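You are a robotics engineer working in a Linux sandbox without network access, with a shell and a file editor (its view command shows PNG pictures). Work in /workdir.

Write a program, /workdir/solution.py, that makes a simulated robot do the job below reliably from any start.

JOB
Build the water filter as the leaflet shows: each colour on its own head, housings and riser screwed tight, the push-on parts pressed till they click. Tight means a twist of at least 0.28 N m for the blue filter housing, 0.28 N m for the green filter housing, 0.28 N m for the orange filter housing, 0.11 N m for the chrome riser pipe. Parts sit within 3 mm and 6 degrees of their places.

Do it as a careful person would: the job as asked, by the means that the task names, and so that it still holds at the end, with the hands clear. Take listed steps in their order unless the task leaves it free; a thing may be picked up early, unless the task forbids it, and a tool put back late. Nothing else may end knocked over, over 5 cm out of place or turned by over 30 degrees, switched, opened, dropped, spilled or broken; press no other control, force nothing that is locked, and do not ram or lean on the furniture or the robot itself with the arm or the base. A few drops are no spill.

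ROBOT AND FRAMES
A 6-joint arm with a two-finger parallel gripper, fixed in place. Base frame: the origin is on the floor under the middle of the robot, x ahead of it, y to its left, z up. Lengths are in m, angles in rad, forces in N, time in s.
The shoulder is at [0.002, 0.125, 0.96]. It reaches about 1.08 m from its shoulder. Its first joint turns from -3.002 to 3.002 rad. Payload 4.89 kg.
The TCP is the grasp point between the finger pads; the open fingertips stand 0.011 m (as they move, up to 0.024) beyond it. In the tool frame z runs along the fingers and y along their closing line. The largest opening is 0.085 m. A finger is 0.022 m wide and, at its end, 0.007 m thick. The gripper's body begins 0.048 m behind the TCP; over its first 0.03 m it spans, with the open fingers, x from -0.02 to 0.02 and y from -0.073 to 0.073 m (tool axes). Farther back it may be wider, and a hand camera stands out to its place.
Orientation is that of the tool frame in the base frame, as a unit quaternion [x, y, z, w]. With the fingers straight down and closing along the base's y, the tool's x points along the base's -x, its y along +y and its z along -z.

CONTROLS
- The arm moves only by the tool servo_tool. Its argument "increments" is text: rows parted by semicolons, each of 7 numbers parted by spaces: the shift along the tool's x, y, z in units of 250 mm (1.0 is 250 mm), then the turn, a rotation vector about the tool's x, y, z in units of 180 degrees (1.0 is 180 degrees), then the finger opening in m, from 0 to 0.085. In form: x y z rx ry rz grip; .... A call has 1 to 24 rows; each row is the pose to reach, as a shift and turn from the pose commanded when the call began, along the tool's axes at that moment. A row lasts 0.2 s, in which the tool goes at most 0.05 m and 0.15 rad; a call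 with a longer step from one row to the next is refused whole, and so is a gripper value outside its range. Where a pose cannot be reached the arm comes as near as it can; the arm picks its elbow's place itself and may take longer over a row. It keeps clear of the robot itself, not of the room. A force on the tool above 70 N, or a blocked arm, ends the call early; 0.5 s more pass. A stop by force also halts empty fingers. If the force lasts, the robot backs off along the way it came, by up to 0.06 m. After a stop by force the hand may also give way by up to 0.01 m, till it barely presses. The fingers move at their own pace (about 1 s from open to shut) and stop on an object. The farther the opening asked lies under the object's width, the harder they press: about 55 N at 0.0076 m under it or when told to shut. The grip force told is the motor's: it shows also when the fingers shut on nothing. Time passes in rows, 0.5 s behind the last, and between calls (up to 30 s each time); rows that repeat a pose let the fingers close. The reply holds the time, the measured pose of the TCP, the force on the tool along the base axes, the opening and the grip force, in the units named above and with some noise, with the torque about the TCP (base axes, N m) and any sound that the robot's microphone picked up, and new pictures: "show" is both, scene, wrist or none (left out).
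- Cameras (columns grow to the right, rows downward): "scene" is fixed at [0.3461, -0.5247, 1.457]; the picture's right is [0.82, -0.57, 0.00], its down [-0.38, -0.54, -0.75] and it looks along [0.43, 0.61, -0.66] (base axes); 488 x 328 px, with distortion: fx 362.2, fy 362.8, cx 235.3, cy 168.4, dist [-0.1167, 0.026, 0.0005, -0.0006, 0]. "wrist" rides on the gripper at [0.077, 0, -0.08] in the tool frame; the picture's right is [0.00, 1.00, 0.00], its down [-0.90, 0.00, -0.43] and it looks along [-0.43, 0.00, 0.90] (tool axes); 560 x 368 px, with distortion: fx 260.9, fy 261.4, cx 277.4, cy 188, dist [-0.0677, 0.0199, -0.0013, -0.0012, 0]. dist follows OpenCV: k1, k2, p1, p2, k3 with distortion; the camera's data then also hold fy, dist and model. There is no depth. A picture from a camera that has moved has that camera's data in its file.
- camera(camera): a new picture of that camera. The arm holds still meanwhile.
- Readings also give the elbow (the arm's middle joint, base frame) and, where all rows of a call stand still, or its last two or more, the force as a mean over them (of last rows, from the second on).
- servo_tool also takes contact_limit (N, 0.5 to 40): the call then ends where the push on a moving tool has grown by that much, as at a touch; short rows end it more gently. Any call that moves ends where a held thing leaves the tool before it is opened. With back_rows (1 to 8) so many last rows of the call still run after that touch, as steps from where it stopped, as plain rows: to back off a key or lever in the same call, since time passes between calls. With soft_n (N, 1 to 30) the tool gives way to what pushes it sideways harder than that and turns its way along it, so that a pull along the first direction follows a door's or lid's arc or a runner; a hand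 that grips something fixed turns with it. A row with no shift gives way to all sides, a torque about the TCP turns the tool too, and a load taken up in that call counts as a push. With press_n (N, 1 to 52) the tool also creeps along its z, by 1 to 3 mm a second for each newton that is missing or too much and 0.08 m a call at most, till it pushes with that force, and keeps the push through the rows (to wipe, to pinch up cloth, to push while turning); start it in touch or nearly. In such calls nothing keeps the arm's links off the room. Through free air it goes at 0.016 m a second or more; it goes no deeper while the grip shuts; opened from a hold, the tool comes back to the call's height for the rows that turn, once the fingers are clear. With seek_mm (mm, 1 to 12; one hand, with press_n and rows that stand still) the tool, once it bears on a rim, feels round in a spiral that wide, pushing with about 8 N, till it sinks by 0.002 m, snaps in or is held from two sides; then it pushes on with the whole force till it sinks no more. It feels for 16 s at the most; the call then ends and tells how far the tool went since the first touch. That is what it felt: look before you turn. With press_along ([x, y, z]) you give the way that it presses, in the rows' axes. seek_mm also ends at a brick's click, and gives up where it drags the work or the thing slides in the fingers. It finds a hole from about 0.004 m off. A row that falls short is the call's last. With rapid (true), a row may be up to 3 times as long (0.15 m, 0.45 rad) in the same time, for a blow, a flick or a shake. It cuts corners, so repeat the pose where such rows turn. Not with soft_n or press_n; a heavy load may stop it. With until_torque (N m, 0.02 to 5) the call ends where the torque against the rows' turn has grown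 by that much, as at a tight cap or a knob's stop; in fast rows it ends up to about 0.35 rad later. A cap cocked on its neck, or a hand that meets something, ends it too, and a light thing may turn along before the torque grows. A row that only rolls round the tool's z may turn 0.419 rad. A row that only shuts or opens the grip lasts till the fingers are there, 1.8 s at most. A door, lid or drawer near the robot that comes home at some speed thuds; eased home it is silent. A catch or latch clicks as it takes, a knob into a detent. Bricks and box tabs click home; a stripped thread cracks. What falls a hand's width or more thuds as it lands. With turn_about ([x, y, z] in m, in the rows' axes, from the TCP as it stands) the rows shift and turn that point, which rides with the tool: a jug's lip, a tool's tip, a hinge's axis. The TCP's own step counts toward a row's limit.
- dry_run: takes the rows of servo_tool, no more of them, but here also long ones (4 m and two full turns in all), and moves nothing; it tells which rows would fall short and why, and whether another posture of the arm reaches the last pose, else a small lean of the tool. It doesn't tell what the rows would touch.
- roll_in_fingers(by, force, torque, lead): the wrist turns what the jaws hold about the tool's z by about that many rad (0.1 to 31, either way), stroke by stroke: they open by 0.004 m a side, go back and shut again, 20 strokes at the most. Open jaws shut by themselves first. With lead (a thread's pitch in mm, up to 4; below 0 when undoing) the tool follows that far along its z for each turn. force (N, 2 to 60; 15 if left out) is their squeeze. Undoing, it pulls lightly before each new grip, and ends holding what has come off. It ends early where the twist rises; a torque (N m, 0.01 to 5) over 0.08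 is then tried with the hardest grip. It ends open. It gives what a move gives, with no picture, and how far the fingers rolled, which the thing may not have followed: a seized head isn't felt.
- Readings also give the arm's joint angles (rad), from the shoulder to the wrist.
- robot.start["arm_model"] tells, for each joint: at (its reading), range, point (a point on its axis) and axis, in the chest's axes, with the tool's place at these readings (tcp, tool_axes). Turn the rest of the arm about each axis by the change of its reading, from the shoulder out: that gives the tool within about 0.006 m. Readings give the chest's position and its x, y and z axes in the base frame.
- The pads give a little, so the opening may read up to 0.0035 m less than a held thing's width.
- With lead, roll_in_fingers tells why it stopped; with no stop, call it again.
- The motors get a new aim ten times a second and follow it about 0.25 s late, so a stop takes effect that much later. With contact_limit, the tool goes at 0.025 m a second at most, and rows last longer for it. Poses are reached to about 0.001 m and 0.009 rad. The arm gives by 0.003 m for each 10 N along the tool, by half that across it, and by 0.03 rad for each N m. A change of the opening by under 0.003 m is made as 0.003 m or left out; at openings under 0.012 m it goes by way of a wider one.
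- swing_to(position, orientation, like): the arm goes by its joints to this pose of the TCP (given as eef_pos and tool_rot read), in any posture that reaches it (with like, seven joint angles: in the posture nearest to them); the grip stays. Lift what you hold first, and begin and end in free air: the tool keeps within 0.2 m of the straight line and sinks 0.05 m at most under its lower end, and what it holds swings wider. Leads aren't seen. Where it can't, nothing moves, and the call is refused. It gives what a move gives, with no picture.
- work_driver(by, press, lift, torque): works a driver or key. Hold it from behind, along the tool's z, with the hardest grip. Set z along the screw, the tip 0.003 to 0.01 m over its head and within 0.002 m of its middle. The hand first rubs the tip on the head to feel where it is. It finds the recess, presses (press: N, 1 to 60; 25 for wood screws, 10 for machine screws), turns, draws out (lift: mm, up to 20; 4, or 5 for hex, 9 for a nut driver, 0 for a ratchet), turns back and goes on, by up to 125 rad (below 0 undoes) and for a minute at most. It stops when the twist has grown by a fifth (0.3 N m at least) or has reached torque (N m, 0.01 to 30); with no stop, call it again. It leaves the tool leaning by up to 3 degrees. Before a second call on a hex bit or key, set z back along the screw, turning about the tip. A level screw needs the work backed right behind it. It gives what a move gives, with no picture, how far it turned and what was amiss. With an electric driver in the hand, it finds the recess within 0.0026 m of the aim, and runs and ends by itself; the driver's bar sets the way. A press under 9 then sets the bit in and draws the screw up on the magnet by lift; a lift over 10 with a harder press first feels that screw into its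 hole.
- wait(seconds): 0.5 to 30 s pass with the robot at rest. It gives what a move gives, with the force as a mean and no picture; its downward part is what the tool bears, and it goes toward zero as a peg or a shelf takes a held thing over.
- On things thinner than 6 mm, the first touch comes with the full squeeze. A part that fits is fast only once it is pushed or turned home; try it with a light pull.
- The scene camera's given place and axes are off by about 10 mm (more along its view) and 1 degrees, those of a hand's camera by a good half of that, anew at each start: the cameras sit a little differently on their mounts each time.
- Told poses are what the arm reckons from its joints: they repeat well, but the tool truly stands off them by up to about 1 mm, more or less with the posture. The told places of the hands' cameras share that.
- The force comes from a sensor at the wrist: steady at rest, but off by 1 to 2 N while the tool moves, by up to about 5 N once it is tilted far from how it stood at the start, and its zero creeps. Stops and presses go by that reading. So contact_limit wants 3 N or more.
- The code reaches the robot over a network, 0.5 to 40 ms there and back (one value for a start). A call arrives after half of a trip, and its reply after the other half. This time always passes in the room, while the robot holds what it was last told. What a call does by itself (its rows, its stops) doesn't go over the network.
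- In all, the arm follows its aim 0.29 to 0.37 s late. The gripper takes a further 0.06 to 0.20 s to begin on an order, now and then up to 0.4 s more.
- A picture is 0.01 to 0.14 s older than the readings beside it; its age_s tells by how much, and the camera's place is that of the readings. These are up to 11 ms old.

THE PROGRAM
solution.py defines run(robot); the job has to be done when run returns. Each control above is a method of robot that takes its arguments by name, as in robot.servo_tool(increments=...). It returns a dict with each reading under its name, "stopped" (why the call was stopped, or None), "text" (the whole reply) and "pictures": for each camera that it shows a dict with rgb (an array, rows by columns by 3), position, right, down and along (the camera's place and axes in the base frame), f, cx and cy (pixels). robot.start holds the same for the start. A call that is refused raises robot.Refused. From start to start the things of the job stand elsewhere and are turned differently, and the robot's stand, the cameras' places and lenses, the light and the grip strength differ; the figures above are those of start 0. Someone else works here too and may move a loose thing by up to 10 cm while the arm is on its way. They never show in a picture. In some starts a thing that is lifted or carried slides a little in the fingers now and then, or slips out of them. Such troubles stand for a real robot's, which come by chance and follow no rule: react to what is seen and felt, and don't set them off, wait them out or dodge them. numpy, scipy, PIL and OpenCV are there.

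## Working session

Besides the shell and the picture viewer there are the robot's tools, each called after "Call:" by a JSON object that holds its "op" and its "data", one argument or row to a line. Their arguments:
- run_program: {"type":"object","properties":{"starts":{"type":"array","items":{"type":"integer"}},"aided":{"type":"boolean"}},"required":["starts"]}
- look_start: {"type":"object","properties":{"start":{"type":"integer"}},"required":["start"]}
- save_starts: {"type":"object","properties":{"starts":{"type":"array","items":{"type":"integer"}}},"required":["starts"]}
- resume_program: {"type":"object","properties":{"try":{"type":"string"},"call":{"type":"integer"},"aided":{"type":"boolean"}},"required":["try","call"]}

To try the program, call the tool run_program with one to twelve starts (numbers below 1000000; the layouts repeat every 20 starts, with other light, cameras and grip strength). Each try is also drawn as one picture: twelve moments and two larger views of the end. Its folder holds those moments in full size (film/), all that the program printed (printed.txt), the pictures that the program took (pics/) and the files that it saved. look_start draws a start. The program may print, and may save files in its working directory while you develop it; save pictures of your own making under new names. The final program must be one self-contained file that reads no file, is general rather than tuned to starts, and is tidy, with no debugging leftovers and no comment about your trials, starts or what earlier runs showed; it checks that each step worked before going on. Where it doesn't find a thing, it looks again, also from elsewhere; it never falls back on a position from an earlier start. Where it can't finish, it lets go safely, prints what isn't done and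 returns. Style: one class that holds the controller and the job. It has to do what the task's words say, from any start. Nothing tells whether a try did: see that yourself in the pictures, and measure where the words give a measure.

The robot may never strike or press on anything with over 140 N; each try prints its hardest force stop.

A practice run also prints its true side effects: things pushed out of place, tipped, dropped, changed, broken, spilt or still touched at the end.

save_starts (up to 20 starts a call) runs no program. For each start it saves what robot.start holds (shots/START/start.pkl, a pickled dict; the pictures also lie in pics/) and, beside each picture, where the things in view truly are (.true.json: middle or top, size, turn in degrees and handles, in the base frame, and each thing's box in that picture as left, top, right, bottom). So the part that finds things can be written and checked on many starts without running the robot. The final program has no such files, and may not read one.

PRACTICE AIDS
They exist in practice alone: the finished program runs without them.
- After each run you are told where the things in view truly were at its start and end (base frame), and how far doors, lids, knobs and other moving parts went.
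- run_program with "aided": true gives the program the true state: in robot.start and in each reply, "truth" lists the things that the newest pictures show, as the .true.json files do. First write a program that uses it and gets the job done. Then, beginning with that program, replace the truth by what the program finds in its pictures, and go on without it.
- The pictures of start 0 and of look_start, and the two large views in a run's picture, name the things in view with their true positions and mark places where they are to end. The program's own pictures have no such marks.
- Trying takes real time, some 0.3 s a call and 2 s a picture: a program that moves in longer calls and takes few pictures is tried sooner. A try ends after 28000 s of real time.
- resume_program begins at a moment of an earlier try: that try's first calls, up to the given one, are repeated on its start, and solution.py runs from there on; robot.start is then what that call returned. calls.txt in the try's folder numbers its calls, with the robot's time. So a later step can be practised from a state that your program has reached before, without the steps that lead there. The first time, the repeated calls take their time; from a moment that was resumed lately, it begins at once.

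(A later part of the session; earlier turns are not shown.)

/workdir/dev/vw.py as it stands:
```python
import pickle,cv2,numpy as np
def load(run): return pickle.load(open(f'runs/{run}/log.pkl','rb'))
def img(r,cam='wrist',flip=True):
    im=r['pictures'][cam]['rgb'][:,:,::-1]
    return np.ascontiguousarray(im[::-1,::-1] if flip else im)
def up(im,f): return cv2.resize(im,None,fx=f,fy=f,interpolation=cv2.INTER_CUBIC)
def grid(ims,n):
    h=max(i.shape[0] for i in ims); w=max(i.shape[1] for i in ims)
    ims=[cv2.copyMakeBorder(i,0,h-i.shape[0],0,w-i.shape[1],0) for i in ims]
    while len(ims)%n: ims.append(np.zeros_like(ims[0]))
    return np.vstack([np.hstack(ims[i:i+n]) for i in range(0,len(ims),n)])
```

View /workdir/v/a.png

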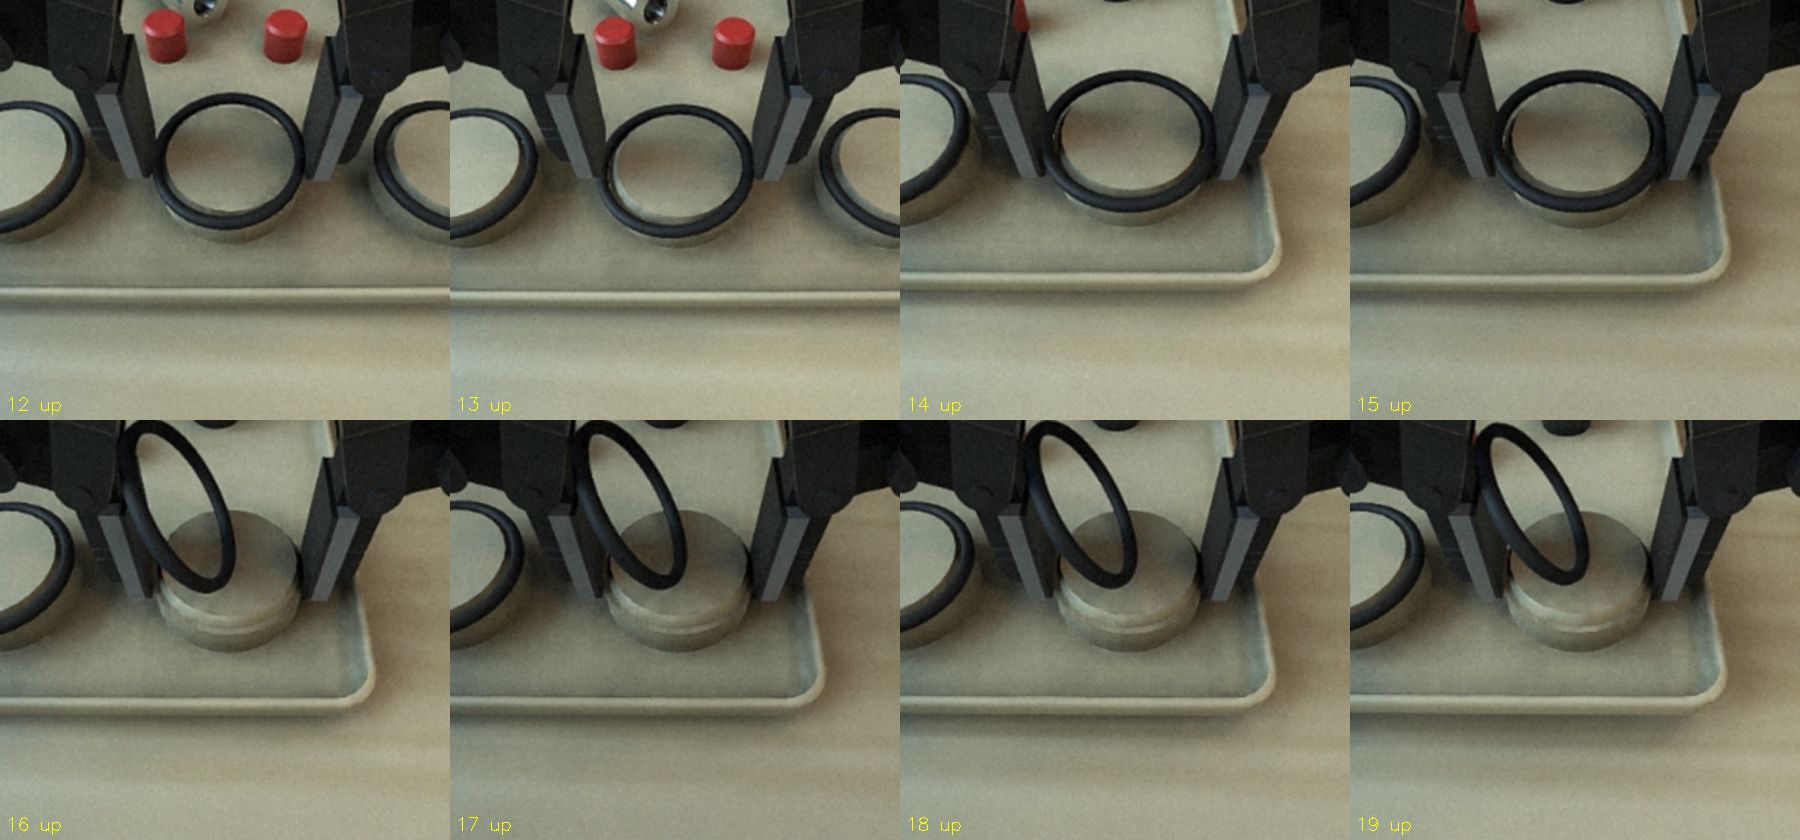

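```bash
cd /workdir; python3 -c "
import sys; sys.path.insert(0,'dev')
from vw import *
L=load('008_start1')
cv2.imwrite('v/a.png',grid([up(img(L[i][1])[60:200,215:350],3.6) for i in (0,2,3,4,5,6,7,9,10,11,12,13)],4))
"
```

```text
(no output)
```

View /workdir/v/a.png

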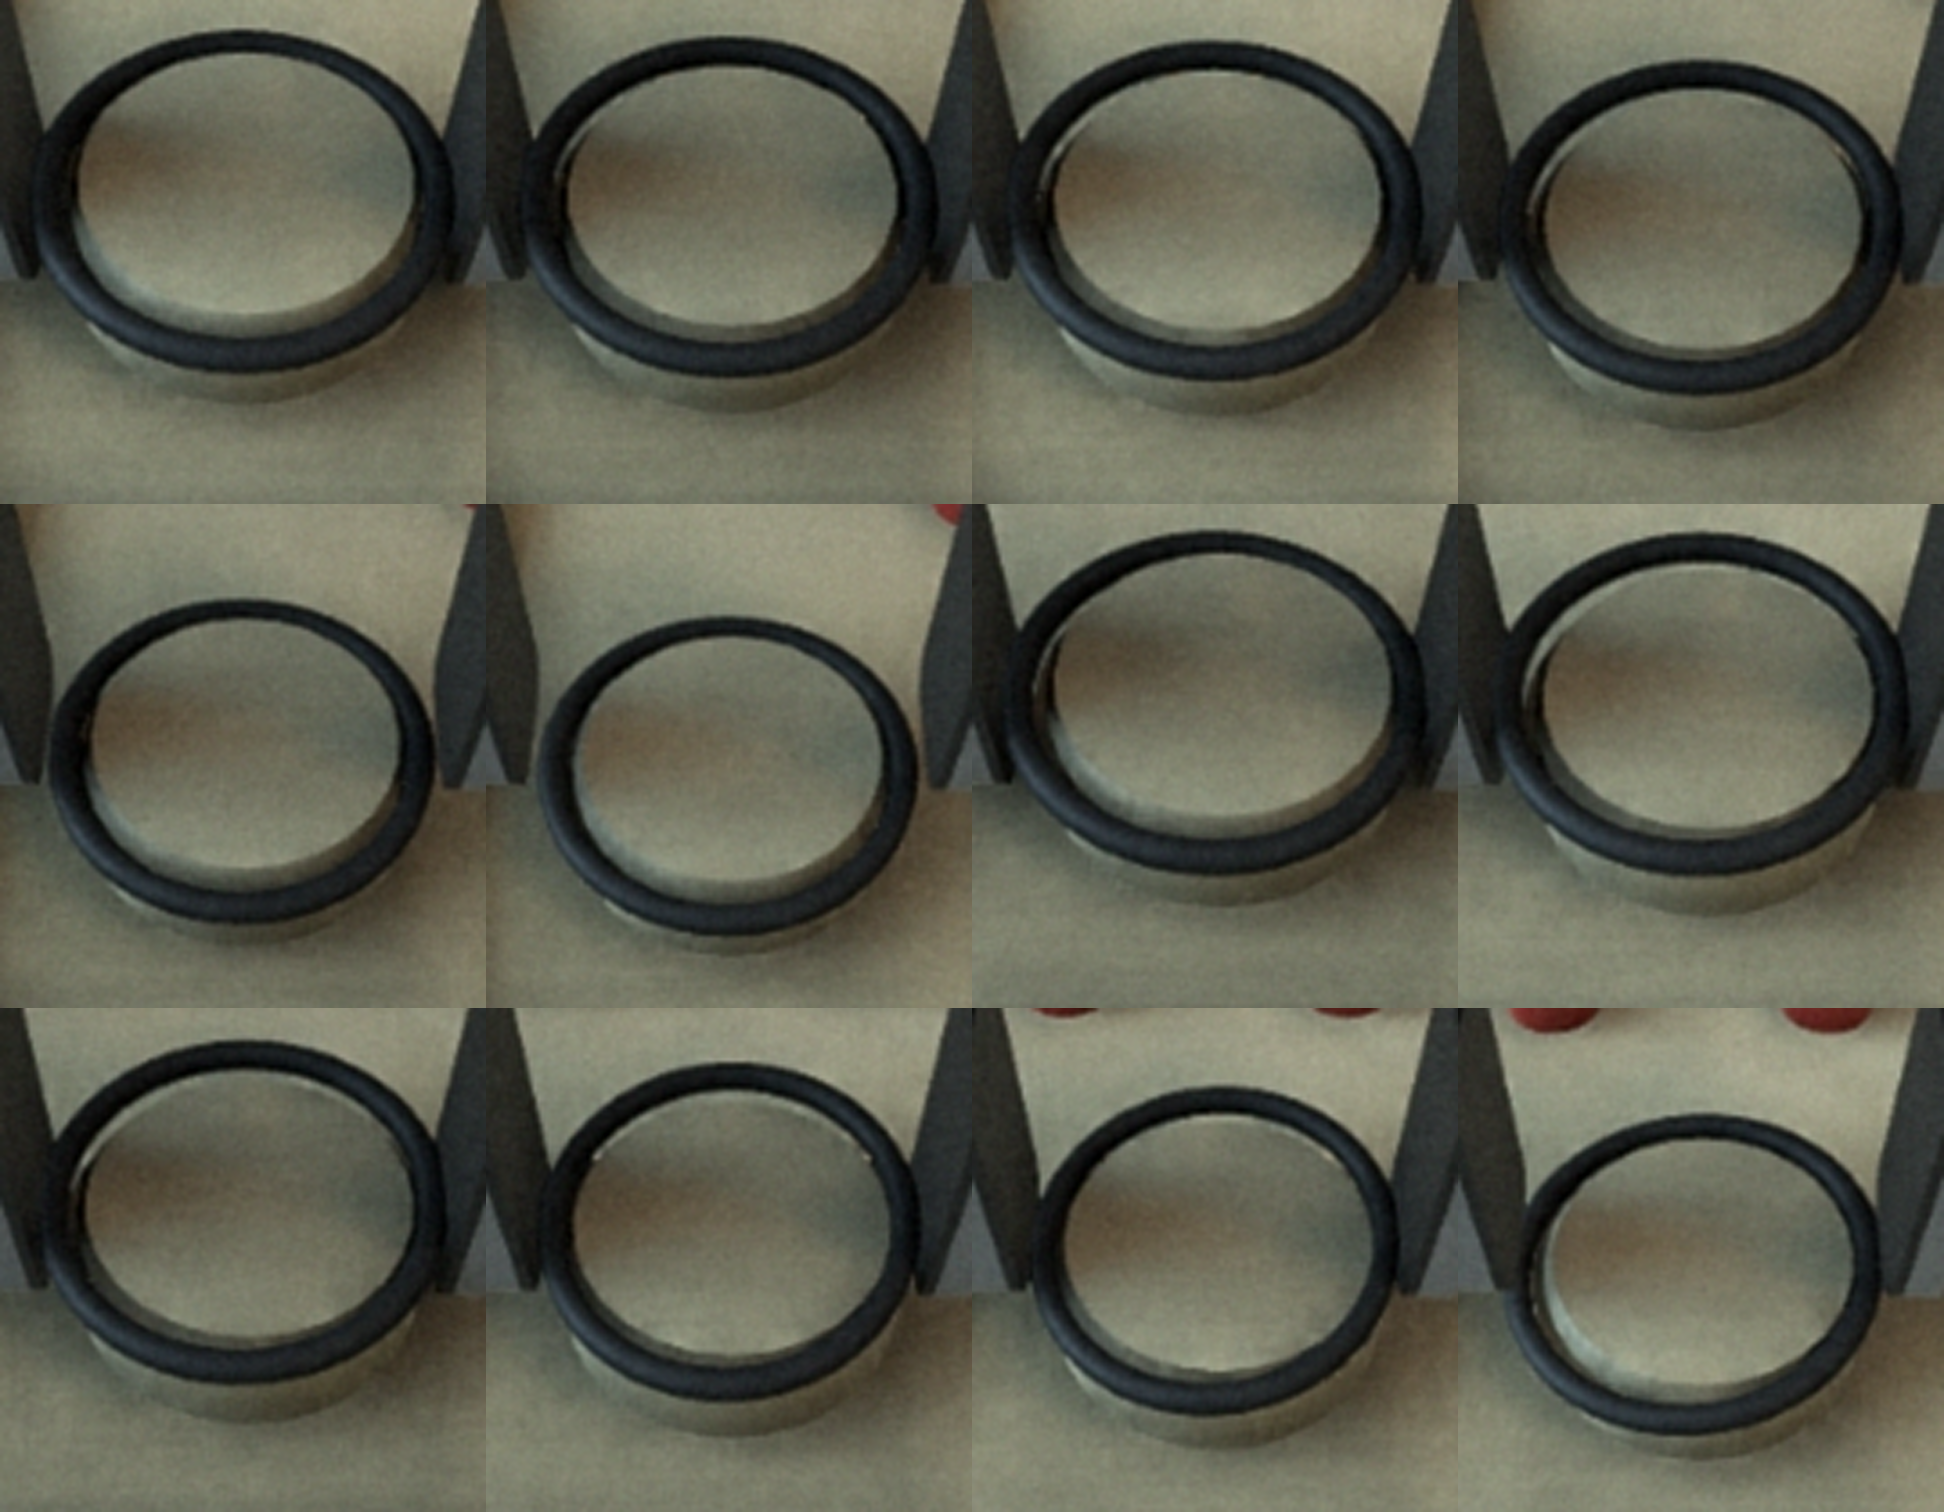

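```bash
cd /workdir; ls dev runs; cat dev/base.py dev/ex.py
```

```text
dev:
__pycache__
base.py
cal0.pkl
cal1.pkl
cal2.pkl
cal3.pkl
cal4.pkl
cal5.pkl
cal6.pkl
cal7.pkl
cal8.pkl
cal9.pkl
ex.py
sheet.py
t1.py
t2.py
t3.py
t4.py
t5.py
vis.py
vw.py

runs:
002_start2
003_start2
004_start2
005_start0
005_start1
005_start2
005_start3
005_start4
005_start5
005_start6
005_start7
005_start8
005_start9
006_start0
007_start0
008_start1
import numpy as np, cv2, pickle, os, time
from scipy.spatial.transform import Rotation as Rot

def down(yaw=0.0, pitch=0.0):
    """Tool pointing down; yaw about world z; pitch>0 swings the fingers forward."""
    return Rot.from_euler('z', yaw).as_matrix() @ Rot.from_euler('y', -pitch).as_matrix() @ np.diag([-1., 1., -1.])

class Arm:
    def __init__(self, robot):
        self.robot = robot
        self.r = robot.start
        self.p = np.array(self.r['eef_pos']); self.R = Rot.from_quat(self.r['tool_rot']).as_matrix()
        self.grip = min(0.085,self.r['opening'])
        self.log=[]
    def meas(self):
        return np.array(self.r['eef_pos']), Rot.from_quat(self.r['tool_rot']).as_matrix()
    def rows(self, poses, **kw):
        txt=[]
        for p,R,g in poses:
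            d=self.R.T@(p-self.p)/0.25; w=Rot.from_matrix(self.R.T@R).as_rotvec()/np.pi
            txt.append(' '.join('%.6f'%v for v in [*d,*w,g]))
        self.r=self.robot.servo_tool(increments='; '.join(txt), **kw)
        if self.r['stopped'] or 'press_n' in kw or 'soft_n' in kw:
            self.p,self.R=self.meas()
        else:
            self.p,self.R=np.array(poses[-1][0]),poses[-1][1]
        self.grip=poses[-1][2]
        return self.r
    def move(self, p, R=None, grip=None, step=0.045, astep=0.13, hold=0, **kw):
        p=np.array(p,float); R=self.R if R is None else R; g=self.grip if grip is None else grip
        p0,R0=self.p.copy(),self.R.copy()
        w=Rot.from_matrix(R0.T@R).as_rotvec()
        n=max(1,int(np.ceil(max(np.linalg.norm(p-p0)/step,np.linalg.norm(w)/astep))))
        poses=[(p0+(p-p0)*i/n,R0@Rot.from_rotvec(w*i/n).as_matrix(),g) for i in range(1,n+1)]+[(p,R,g)]*hold
        while poses:
            r=self.rows(poses[:24],**kw); poses=poses[24:]
            if r['stopped']: print('STOP',r['stopped']); break
        return r
    def shot(self,cam='wrist',name=None):
        r=self.robot.camera(camera=cam)
        self.log.append((name,r))
        return r

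class Kin:
    def __init__(self,start):
        m=start['arm_model']; use=[i for i,r in enumerate(m['range']) if r[1]>r[0]]
        self.use=use; o=np.array(start['chest position'])
        self.q0=np.array(m['at'])[use]; self.lim=np.array(m['range'])[use]
        self.pt=np.array(m['point'])[use]+o; ax=np.array(m['axis'])[use]; self.ax=ax/np.linalg.norm(ax,axis=1)[:,None]
        self.tcp=np.array(m['tcp'])+o; self.axes=Rot.from_quat(start['tool_rot']).as_matrix()
    def fk(self,q):
        R=np.eye(3); t=np.zeros(3); pts=[];axs=[]
        for a,p,d in zip(self.ax,self.pt,q-self.q0):
            pts.append(R@p+t); axs.append(R@a)
            S=cv2.Rodrigues(a*d)[0]
            t=t+R@(p-S@p); R=R@S
        return R@self.tcp+t,R@self.axes,np.array(pts),np.array(axs)
    def ik(self,p,R,q):
        q=q.copy()
        for i in range(40):
            p1,R1,pts,axs=self.fk(q)
            e=np.r_[p-p1,0.3*cv2.Rodrigues(R@R1.T)[0].ravel()]
            if np.linalg.norm(e)<1e-4: break
            J=np.vstack([np.cross(axs,p1-pts).T,0.3*axs.T])
            d=np.linalg.solve(J.T@J+1e-4*np.eye(6),J.T@e)
            q+=d*min(1,0.4/np.abs(d).max())
        else: return None
        if (q<self.lim[:,0]+0.05).any() or (q>self.lim[:,1]-0.05).any() or q[2]<0.25: return None
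        return q
import sys; sys.path.insert(0,'/workdir/dev')
from base import down,Kin
from vis import *
np.set_printoptions(suppress=True,linewidth=200,precision=4)
def tip(w): return .011+np.sqrt(.0567**2-(.037-(.085-w)/2)**2)-.043
mm=lambda a:np.array(a)/1000
M={'cart':lathe(mm([(0,14,17.5,17.5),(14,68,17,17),(68,76.5,17.5,17.5),(76.5,78,17.5,16)])),
 'hous':lathe(mm([(0,22,27.3,27.3),(92,102,26.8,26.8),(102,105,26.8,24),(105,112,4.5,4.5),(112,113,4.5,3.5)])),
 'cap':lathe(mm([(0,14,9,9),(14,15,9,8)])),'knob':lathe(mm([(0,20,11.8,11.8),(20,21,11.8,10.8)])),
 'ring':lathe(mm([(1.9,2.1,27.2,27.2)])),
 'riser':lathe(mm([(18.8,19,12.8,12.8),(19,22,12.8,8),(117.8,118,8,8),(129.8,130,3.4,3.4)])),
 'elbow':lathe(mm([(0,28.5,9.5,9.5),(28.5,30,9.5,8.5)]))+lathe(mm([(0,20,6.4,6.4),(20,25,4,4)]),(0,0,.0225),(0,-1,0)),
 'spout':lathe(mm([(0,34,12.5,12.5),(34,36,12.5,10.5)]))+tube(mm([[0,0,36],[0,0,54],[0,-3.7,63],[0,-12,66.5],[0,-44,66.5],[0,-52,63],[0,-55,55],[0,-55,42]]),.003)}
M={k:np.array(v) for k,v in M.items()}
class X:
    def __init__(s,robot,start):
        s.robot=robot; s.r=robot.start; s.grip=0.085; s.log=[]
        y=pickle.load(open(f'/workdir/dev/cal{start}.pkl','rb')); s.D=delta(y[4:10]); s.B=pose(y[:3],rv([0,0,y[3]]))
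        s.tr=pickle.load(open(f'/workdir/runs/005_start{start}/log.pkl','rb'))[0][1]['truth']
    @property
    def T(s): return pose(s.r['eef_pos'],Rot.from_quat(s.r['tool_rot']).as_matrix())
    def call(s,name,**kw):
        s.r=getattr(s.robot,name)(**kw); return s.r
    def say(s,tag):
        r=s.r; extra=[l for l in r['text'].split('\n') if l.split(':')[0] not in('clock','eef_pos','tool_rot','force','moment','opening','finger_force','joint angles','elbow','chest position','chest axes',"joints allow a turn about the tool's z of")]
        print(tag,'t',r['clock'],r['eef_pos'],'F',r['force'],'M',r['moment'],'w',r['opening'],r['finger_force'],'|',' / '.join(extra))
    def rel(s,rows,**kw):
        return s.call('servo_tool',increments='; '.join(' '.join('%.6f'%v for v in [*(np.array(r[:3])/.25),*(np.array(r[3:6])/np.pi),s.grip]) for r in rows),**kw)
    def move(s,p,R=None,step=.045,hold=1,**kw):
        while True:
            T=s.T; d=T[:3,:3].T@(np.array(p)-T[:3,3]); w=np.zeros(3) if R is None else cv2.Rodrigues(T[:3,:3].T@R)[0].ravel()
            n=max(1,int(np.ceil(max(np.linalg.norm(d)/step,np.linalg.norm(w)/.13))))
            rows=[np.r_[d,w]*min(1,i/n) for i in range(1,n+1+hold)]
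            s.rel(rows[:24],**kw)
            if s.r['stopped'] or n<=24: return s.r
    def fine(s,p,R):
        s.move(p,R)
        for i in range(3):
            e=s.T[:3,3]-p; w=cv2.Rodrigues(s.T[:3,:3].T@R)[0].ravel()
            if np.linalg.norm(e)<.0004 and np.linalg.norm(w)<.005: break
            s.rel([np.r_[-0.6*s.T[:3,:3].T@e,0.6*w]]*2)
    def by(s,d,**kw): return s.move(s.T[:3,3]+d,**kw)
    def g(s,w,n=1): s.grip=w; return s.rel([np.zeros(6)]*n)
    def look(s,name=''):
        r=s.robot.camera(camera='wrist'); s.log.append((name,{**s.r,**r})); v=View(r); v.T=v.told@s.D; s.now=r.get('truth'); pickle.dump(s.log,open('log.pkl','wb')); return v
    def near(s,name,p=None):
        c=[t for t in s.now if name in t['name']]
        if p is not None: c.sort(key=lambda t:np.linalg.norm(np.array(t['centre'])-p))
        return {k:c[0][k] for k in('centre','yaw','tilt','foot_top_z')} if c else None
    def locate(s,kind,T0,V,prior=(.003,.003,.0005,1e-4,1e-4,1e-4)):
        x,m,fr=fit(V,lambda x:(M[kind],T0@delta(x),s.D),np.zeros(6),prior=prior); print('fit',kind,x*1000,'%.2f %.2f'%(m,fr)); return T0@delta(x)
    def pick(s,kind,p,zt,w,squeeze,opening,R=down()):
        s.grip=opening; s.move([*s.T[:2,3],1.0]); s.move([p[0],p[1],1.0],R); s.move([p[0],p[1],zt+tip(w)+.06],R)
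        P=s.locate(kind,pose(p),[s.look('pre')]); g=np.r_[P[:2,3],zt+tip(w)]
        s.fine(g+[0,0,.03],R); s.move(g,R,contact_limit=6); s.say('down'); s.g(squeeze,3); s.say('grip')
        H=np.linalg.inv(s.T)@P
        s.by([0,0,.03],step=.01); s.move([*s.T[:2,3],1.0]); s.say('lift')
        return H
    def hover(s,kind,H,G,h,R=down()):
        p=G-R@H[:3,3]+[0,0,h]; s.move([*p[:2],1.0],R); s.fine(p,R); v=s.look('hover')
        P=s.locate(kind,s.T@H,[v],prior=(.002,.002,.0005,.003,.003,1e-4)); H=np.linalg.inv(s.T)@P
        s.fine(G-R@H[:3,3]+[0,0,h],R); s.say('hover'); return H
    def probe(s,H,G,n,dz=.001,fmax=45):
        f0=np.array(s.r['force'])
        for i in range(n):
            s.rel([[0,0,dz,0,0,0]]*3); 
            print('   ',np.round(1000*((s.T@H)[:3,3]-G),1),np.round(np.array(s.r['force'])-f0,1),s.r.get('sound',''),s.r['stopped'] or '')
            if len(s.r['text'].split('\n'))>13: s.say('EXTRA')
            if abs(s.r['force'][2]-f0[2])>fmax: break
import builtins
def print(*a):
    with open('out.txt','a') as f: builtins.print(*a,file=f)
```

```bash
cd /workdir; cat dev/vis.py; cat solution.py; cat dev/sheet.py dev/vw.py
```

```text
import numpy as np, cv2, pickle
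from scipy.spatial.transform import Rotation as Rot
from scipy.optimize import least_squares
from scipy import ndimage
def rv(v): return cv2.Rodrigues(np.asarray(v,float))[0]
def pose(p=(0,0,0),R=np.eye(3)):
    T=np.eye(4); T[:3,:3]=R; T[:3,3]=p; return T
def app(T,X): return X@T[:3,:3].T+T[:3,3]
def delta(v): return pose(v[:3],rv(v[3:6]))
class View:
    def __init__(s,r,cam='wrist'):
        p=r['pictures'][cam]; s.rgb=p['rgb']; s.f=np.array([p['f'],p['fy']]); s.c=np.array([p['cx'],p['cy']]); s.dist=np.array(p['dist'])
        U,_,V=np.linalg.svd(np.array([p['right'],p['down'],p['along']]).T)
        s.told=pose(p['position'],U@V); s.T=s.told.copy()
        s.im=cv2.GaussianBlur(s.rgb.astype(np.float32),(0,0),0.7)
        s.r=r
    def proj(s,X,T=None):
        T=s.T if T is None else T
        P=(X-T[:3,3])@T[:3,:3]; z=np.maximum(P[...,2],1e-3); x=np.clip(P[...,0]/z,-1.6,1.6); y=np.clip(P[...,1]/z,-1.6,1.6)
        k1,k2,p1,p2,k3=s.dist; r2=x*x+y*y; k=1+r2*(k1+r2*(k2+r2*k3))
        return np.stack([x*k+2*p1*x*y+p2*(r2+2*x*x),y*k+p1*(r2+2*y*y)+2*p2*x*y],-1)*s.f+s.c
    def ray(s,uv):
        K=np.array([[s.f[0],0,s.c[0]],[0,s.f[1],s.c[1]],[0,0,1]])
        n=cv2.undistortPoints(np.asarray(uv,float).reshape(-1,1,2),K,s.dist)[:,0]
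        return np.c_[n,np.ones(len(n))]@s.T[:3,:3].T
    def plane(s,uv,z):
        d=s.ray(uv); return s.T[:3,3]+d*((z-s.T[2,3])/d[:,2])[:,None]
def lathe(prof,at=(0,0,0),axis=(0,0,1)):
    at=np.array(at,float); axis=np.array(axis,float)
    return [np.r_[at+axis*z0,at+axis*z1,r0,r1,1] for z0,z1,r0,r1 in prof]
def tube(pts,r):
    return [np.r_[a,b,r,r,0] for a,b in zip(pts[:-1],pts[1:])]
def basis(u):
    e=np.cross(u,[0.31,0.52,0.79]); e/=np.linalg.norm(e,axis=-1,keepdims=True); return e,np.cross(u,e)
def blocked(S,P,eye,shrink=0.0003):
    a=S[:,None,:3]; ax=S[:,3:6]-S[:,:3]; L=np.linalg.norm(ax,axis=1)[:,None]; u=(ax/L)[:,None]
    d=(eye-P)[None]; o=P[None]-a
    oz=(o*u).sum(-1); dz=(d*u).sum(-1); dz=np.where(abs(dz)<1e-9,1e-9,dz)
    t0=(shrink-oz)/dz; t1=(L-shrink-oz)/dz
    lo=np.maximum(np.minimum(t0,t1),0); hi=np.minimum(np.maximum(t0,t1),1)
    orad=o-oz[...,None]*u; drad=d-dz[...,None]*u
    t=np.clip(-(orad*drad).sum(-1)/((drad**2).sum(-1)+1e-12),lo,hi)
    r=S[:,6:7]+(S[:,7:8]-S[:,6:7])*(oz+t*dz)/L
    return ((hi>lo)&(L>2*shrink)&(np.linalg.norm(orad+t[...,None]*drad,axis=-1)<r-shrink)).any(0)
def surf(S,idx,t,th):
    s=S[idx]; ax=s[:,3:6]-s[:,:3]; u=ax/np.linalg.norm(ax,axis=1)[:,None]; e1,e2=basis(u)
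    rad=e1*np.cos(th)[:,None]+e2*np.sin(th)[:,None]
    return s[:,:3]+ax*t[:,None]+rad*(s[:,6]+(s[:,7]-s[:,6])*t)[:,None],u,rad
def contour(S,eye,spacing=0.002):
    I=[];Tt=[];TH=[];Lb=[]
    for i,s in enumerate(S):
        ax=s[3:6]-s[:3]; L=np.linalg.norm(ax); u=ax/L; e1,e2=basis(u); w=eye-s[:3]
        if s[8]:
            for t in ((0,1) if L>0.0005 else (1,)):
                n=max(10,int(2*np.pi*s[6+t]/spacing)); I+=[i]*n; Tt+=[t]*n; TH+=list(np.arange(n)*2*np.pi/n); Lb+=[0]*n
        c=(s[6]-(s[6]-s[7])/L*(w@u))/max(np.hypot(w@e1,w@e2),1e-9)
        n=int(round(L*np.linalg.norm(np.cross(u,w))/np.linalg.norm(w)/spacing))
        if abs(c)<1 and n:
            for sg in (-1,1):
                I+=[i]*n; Tt+=list((np.arange(n)+.5)/n); TH+=[np.arctan2(w@e2,w@e1)+sg*np.arccos(c)]*n; Lb+=[1]*n
    I,Tt,TH,Lb=map(np.array,(I,Tt,TH,Lb)); Tt=Tt.astype(float)
    P,u,rad=surf(S,I,Tt,TH)
    tan=np.where(Lb[:,None],surf(S,I,Tt+0.01,TH)[0]-P,np.cross(u,rad)); tan/=np.linalg.norm(tan,axis=1)[:,None]
    ok=~blocked(S,P,eye)
    return I[ok],Tt[ok],TH[ok],P[ok],tan[ok]
def edges(v,P,tan,reach):
    uv=v.proj(P); t=v.proj(P+tan*1e-4)-uv; t/=np.linalg.norm(t,axis=1)[:,None]+1e-12; n=np.c_[-t[:,1],t[:,0]]
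    s=np.arange(-reach-1,reach+1.01,0.5)
    prof=0
    for k in (-0.8,0,0.8):
        q=(uv[:,None]+n[:,None]*s[None,:,None]+t[:,None]*k).astype(np.float32)
        prof=prof+np.stack([ndimage.map_coordinates(v.im[...,c],[q[...,1],q[...,0]],order=1,mode='nearest') for c in range(3)],-1)/3
    g=np.linalg.norm(prof[:,2:]-prof[:,:-2],axis=-1); s=s[1:-1]
    pk=(g[:,1:-1]>=g[:,:-2])&(g[:,1:-1]>=g[:,2:])
    sc=pk*np.sqrt(g[:,1:-1])*np.exp(-0.5*(s[1:-1]/reach)**2*2)
    j=sc.argmax(1)+1; r=np.arange(len(j)); a,b,c=g[r,j-1],g[r,j],g[r,j+1]
    off=s[j]+0.5*np.clip(0.5*(a-c)/(a-2*b+c-1e-9),-.5,.5)
    h,w=v.rgb.shape[:2]
    ok=(sc.max(1)>0)&(uv[:,0]>3)&(uv[:,0]<w-4)&(uv[:,1]>3)&(uv[:,1]<h-4)
    return uv+n*off[:,None],n,np.clip((b-3)/20,0,1)*ok
def draw(v,S,T,f=4,m=25,col=(255,255,0)):
    P=app(T,contour(S,app(np.linalg.inv(T),v.T[:3,3]))[3]); uv=v.proj(P)
    h,w=v.rgb.shape[:2]
    lo=np.clip(uv.min(0)-m,0,[w-10,h-10]).astype(int); hi=np.clip(uv.max(0)+m,lo+10,[w,h]).astype(int)
    im=cv2.resize(v.rgb[lo[1]:hi[1],lo[0]:hi[0],::-1],None,fx=f,fy=f,interpolation=cv2.INTER_CUBIC)
    for p in (uv-lo+0.5)*f-0.5: cv2.circle(im,tuple(np.round(p).astype(int)),1,col,-1)
    return np.ascontiguousarray(im[::-1,::-1])
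def fit(views,build,x,reaches=(6,4,2.5,1.5,1.5),prior=None,spacing=0.002):
    """build(x)->(S,T,D): solids, pose, camera correction"""
    x=np.array(x,float); x0=x.copy()
    for reach in reaches:
        S,T,D=build(x); obs=[]
        for v in views:
            v.T=v.told@D
            I,t,th,P,tan=contour(S,app(np.linalg.inv(T),v.T[:3,3]),spacing)
            e,n,w=edges(v,app(T,P),tan@T[:3,:3].T,reach); k=w>0
            obs.append((v,I[k],t[k],th[k],e[k],n[k],w[k]))
        def res(x):
            S,T,D=build(x)
            return np.concatenate([((v.proj(app(T,surf(S,I,t,th)[0]),v.told@D)-e)*n).sum(1) for v,I,t,th,e,n,w in obs])
        W=np.concatenate([o[-1] for o in obs])
        r=res(x); J=np.array([(res(x+1e-5*d)-r)/1e-5 for d in np.eye(len(x))]).T
        dx=np.zeros(len(x)); pr=np.zeros(len(x))+1 if prior is None else 1/np.array(prior)**2
        for k in range(6):
            rr=r+J@dx; w=W/(1+(rr/(0.3*reach))**2)
            dx=-np.linalg.solve((J.T*w)@J+np.diag(pr),(J.T*w)@r+pr*(x-x0))
        x=x+dx
    S,T,D=build(x)
    for v in views: v.T=v.told@D
    return x,np.median(abs(rr)),np.sum(W*(abs(rr)<0.7))/len(W)
def hsv(v): return cv2.cvtColor(v.im/255,cv2.COLOR_RGB2HSV)
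HUE={'blue':218,'green':128,'orange':27,'red':0}
def blobs(v,c,smin=0.35):
    H=hsv(v); d=abs((H[...,0]-HUE[c]+180)%360-180)
    m=((d<(25 if c in('blue','green') else 13))&(H[...,1]>smin)&(H[...,2]>0.12)).astype(np.uint8)
    n,l,st,ce=cv2.connectedComponentsWithStats(m)
    return ce[1:][st[1:,4]>12],st[1:,4][st[1:,4]>12]
def truth(L,name):
    return [t for t in L[0][1]['truth'] if t['name']==name]
import sys; sys.path.insert(0,'/workdir/dev')
from ex import *
def run(robot):
    x=X(robot,1)
    x.move([.575,-.11,.95],down())
    for y,zt,sq in ((-.083,.741,.053),(-.159,.741,.050),(-.235,.741,.040)):
        p=np.array([.5745+(-.083-y)*.013,y+.001])
        x.grip=.066; x.move([*p,.82]); x.fine(np.r_[p,zt+tip(.054)],down()); x.say('down'); x.g(sq,3); x.say('grip')
        for i in range(7):
            x.rel([[0,0,-.001*(1+(i>3)*3),0,0,0]]); x.say('up'); x.look('up'); print('     ',x.near('ring',[*p,.76]))
        x.move([*p,.82])
import sys,glob; sys.path.insert(0,'/workdir/dev')
from vw import *
run=sys.argv[1].split('/')[-1]; L=load(run)
a=int(sys.argv[2]) if len(sys.argv)>2 else 0; b=int(sys.argv[3]) if len(sys.argv)>3 else 999
ims=[]
for i,(n,r) in list(enumerate(L))[a:b]:
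    im=up(img(r)[20:300,130:430],1.5); cv2.putText(im,f'{i} {n}',(5,410),0,.6,(0,255,255),1); ims.append(im)
cv2.imwrite('/workdir/v/a.png',grid(ims,4))
import pickle,cv2,numpy as np
def load(run): return pickle.load(open(f'runs/{run}/log.pkl','rb'))
def img(r,cam='wrist',flip=True):
    im=r['pictures'][cam]['rgb'][:,:,::-1]
    return np.ascontiguousarray(im[::-1,::-1] if flip else im)
def up(im,f): return cv2.resize(im,None,fx=f,fy=f,interpolation=cv2.INTER_CUBIC)
def grid(ims,n):
    h=max(i.shape[0] for i in ims); w=max(i.shape[1] for i in ims)
    ims=[cv2.copyMakeBorder(i,0,h-i.shape[0],0,w-i.shape[1],0) for i in ims]
    while len(ims)%n: ims.append(np.zeros_like(ims[0]))
    return np.vstack([np.hstack(ims[i:i+n]) for i in range(0,len(ims),n)])
```

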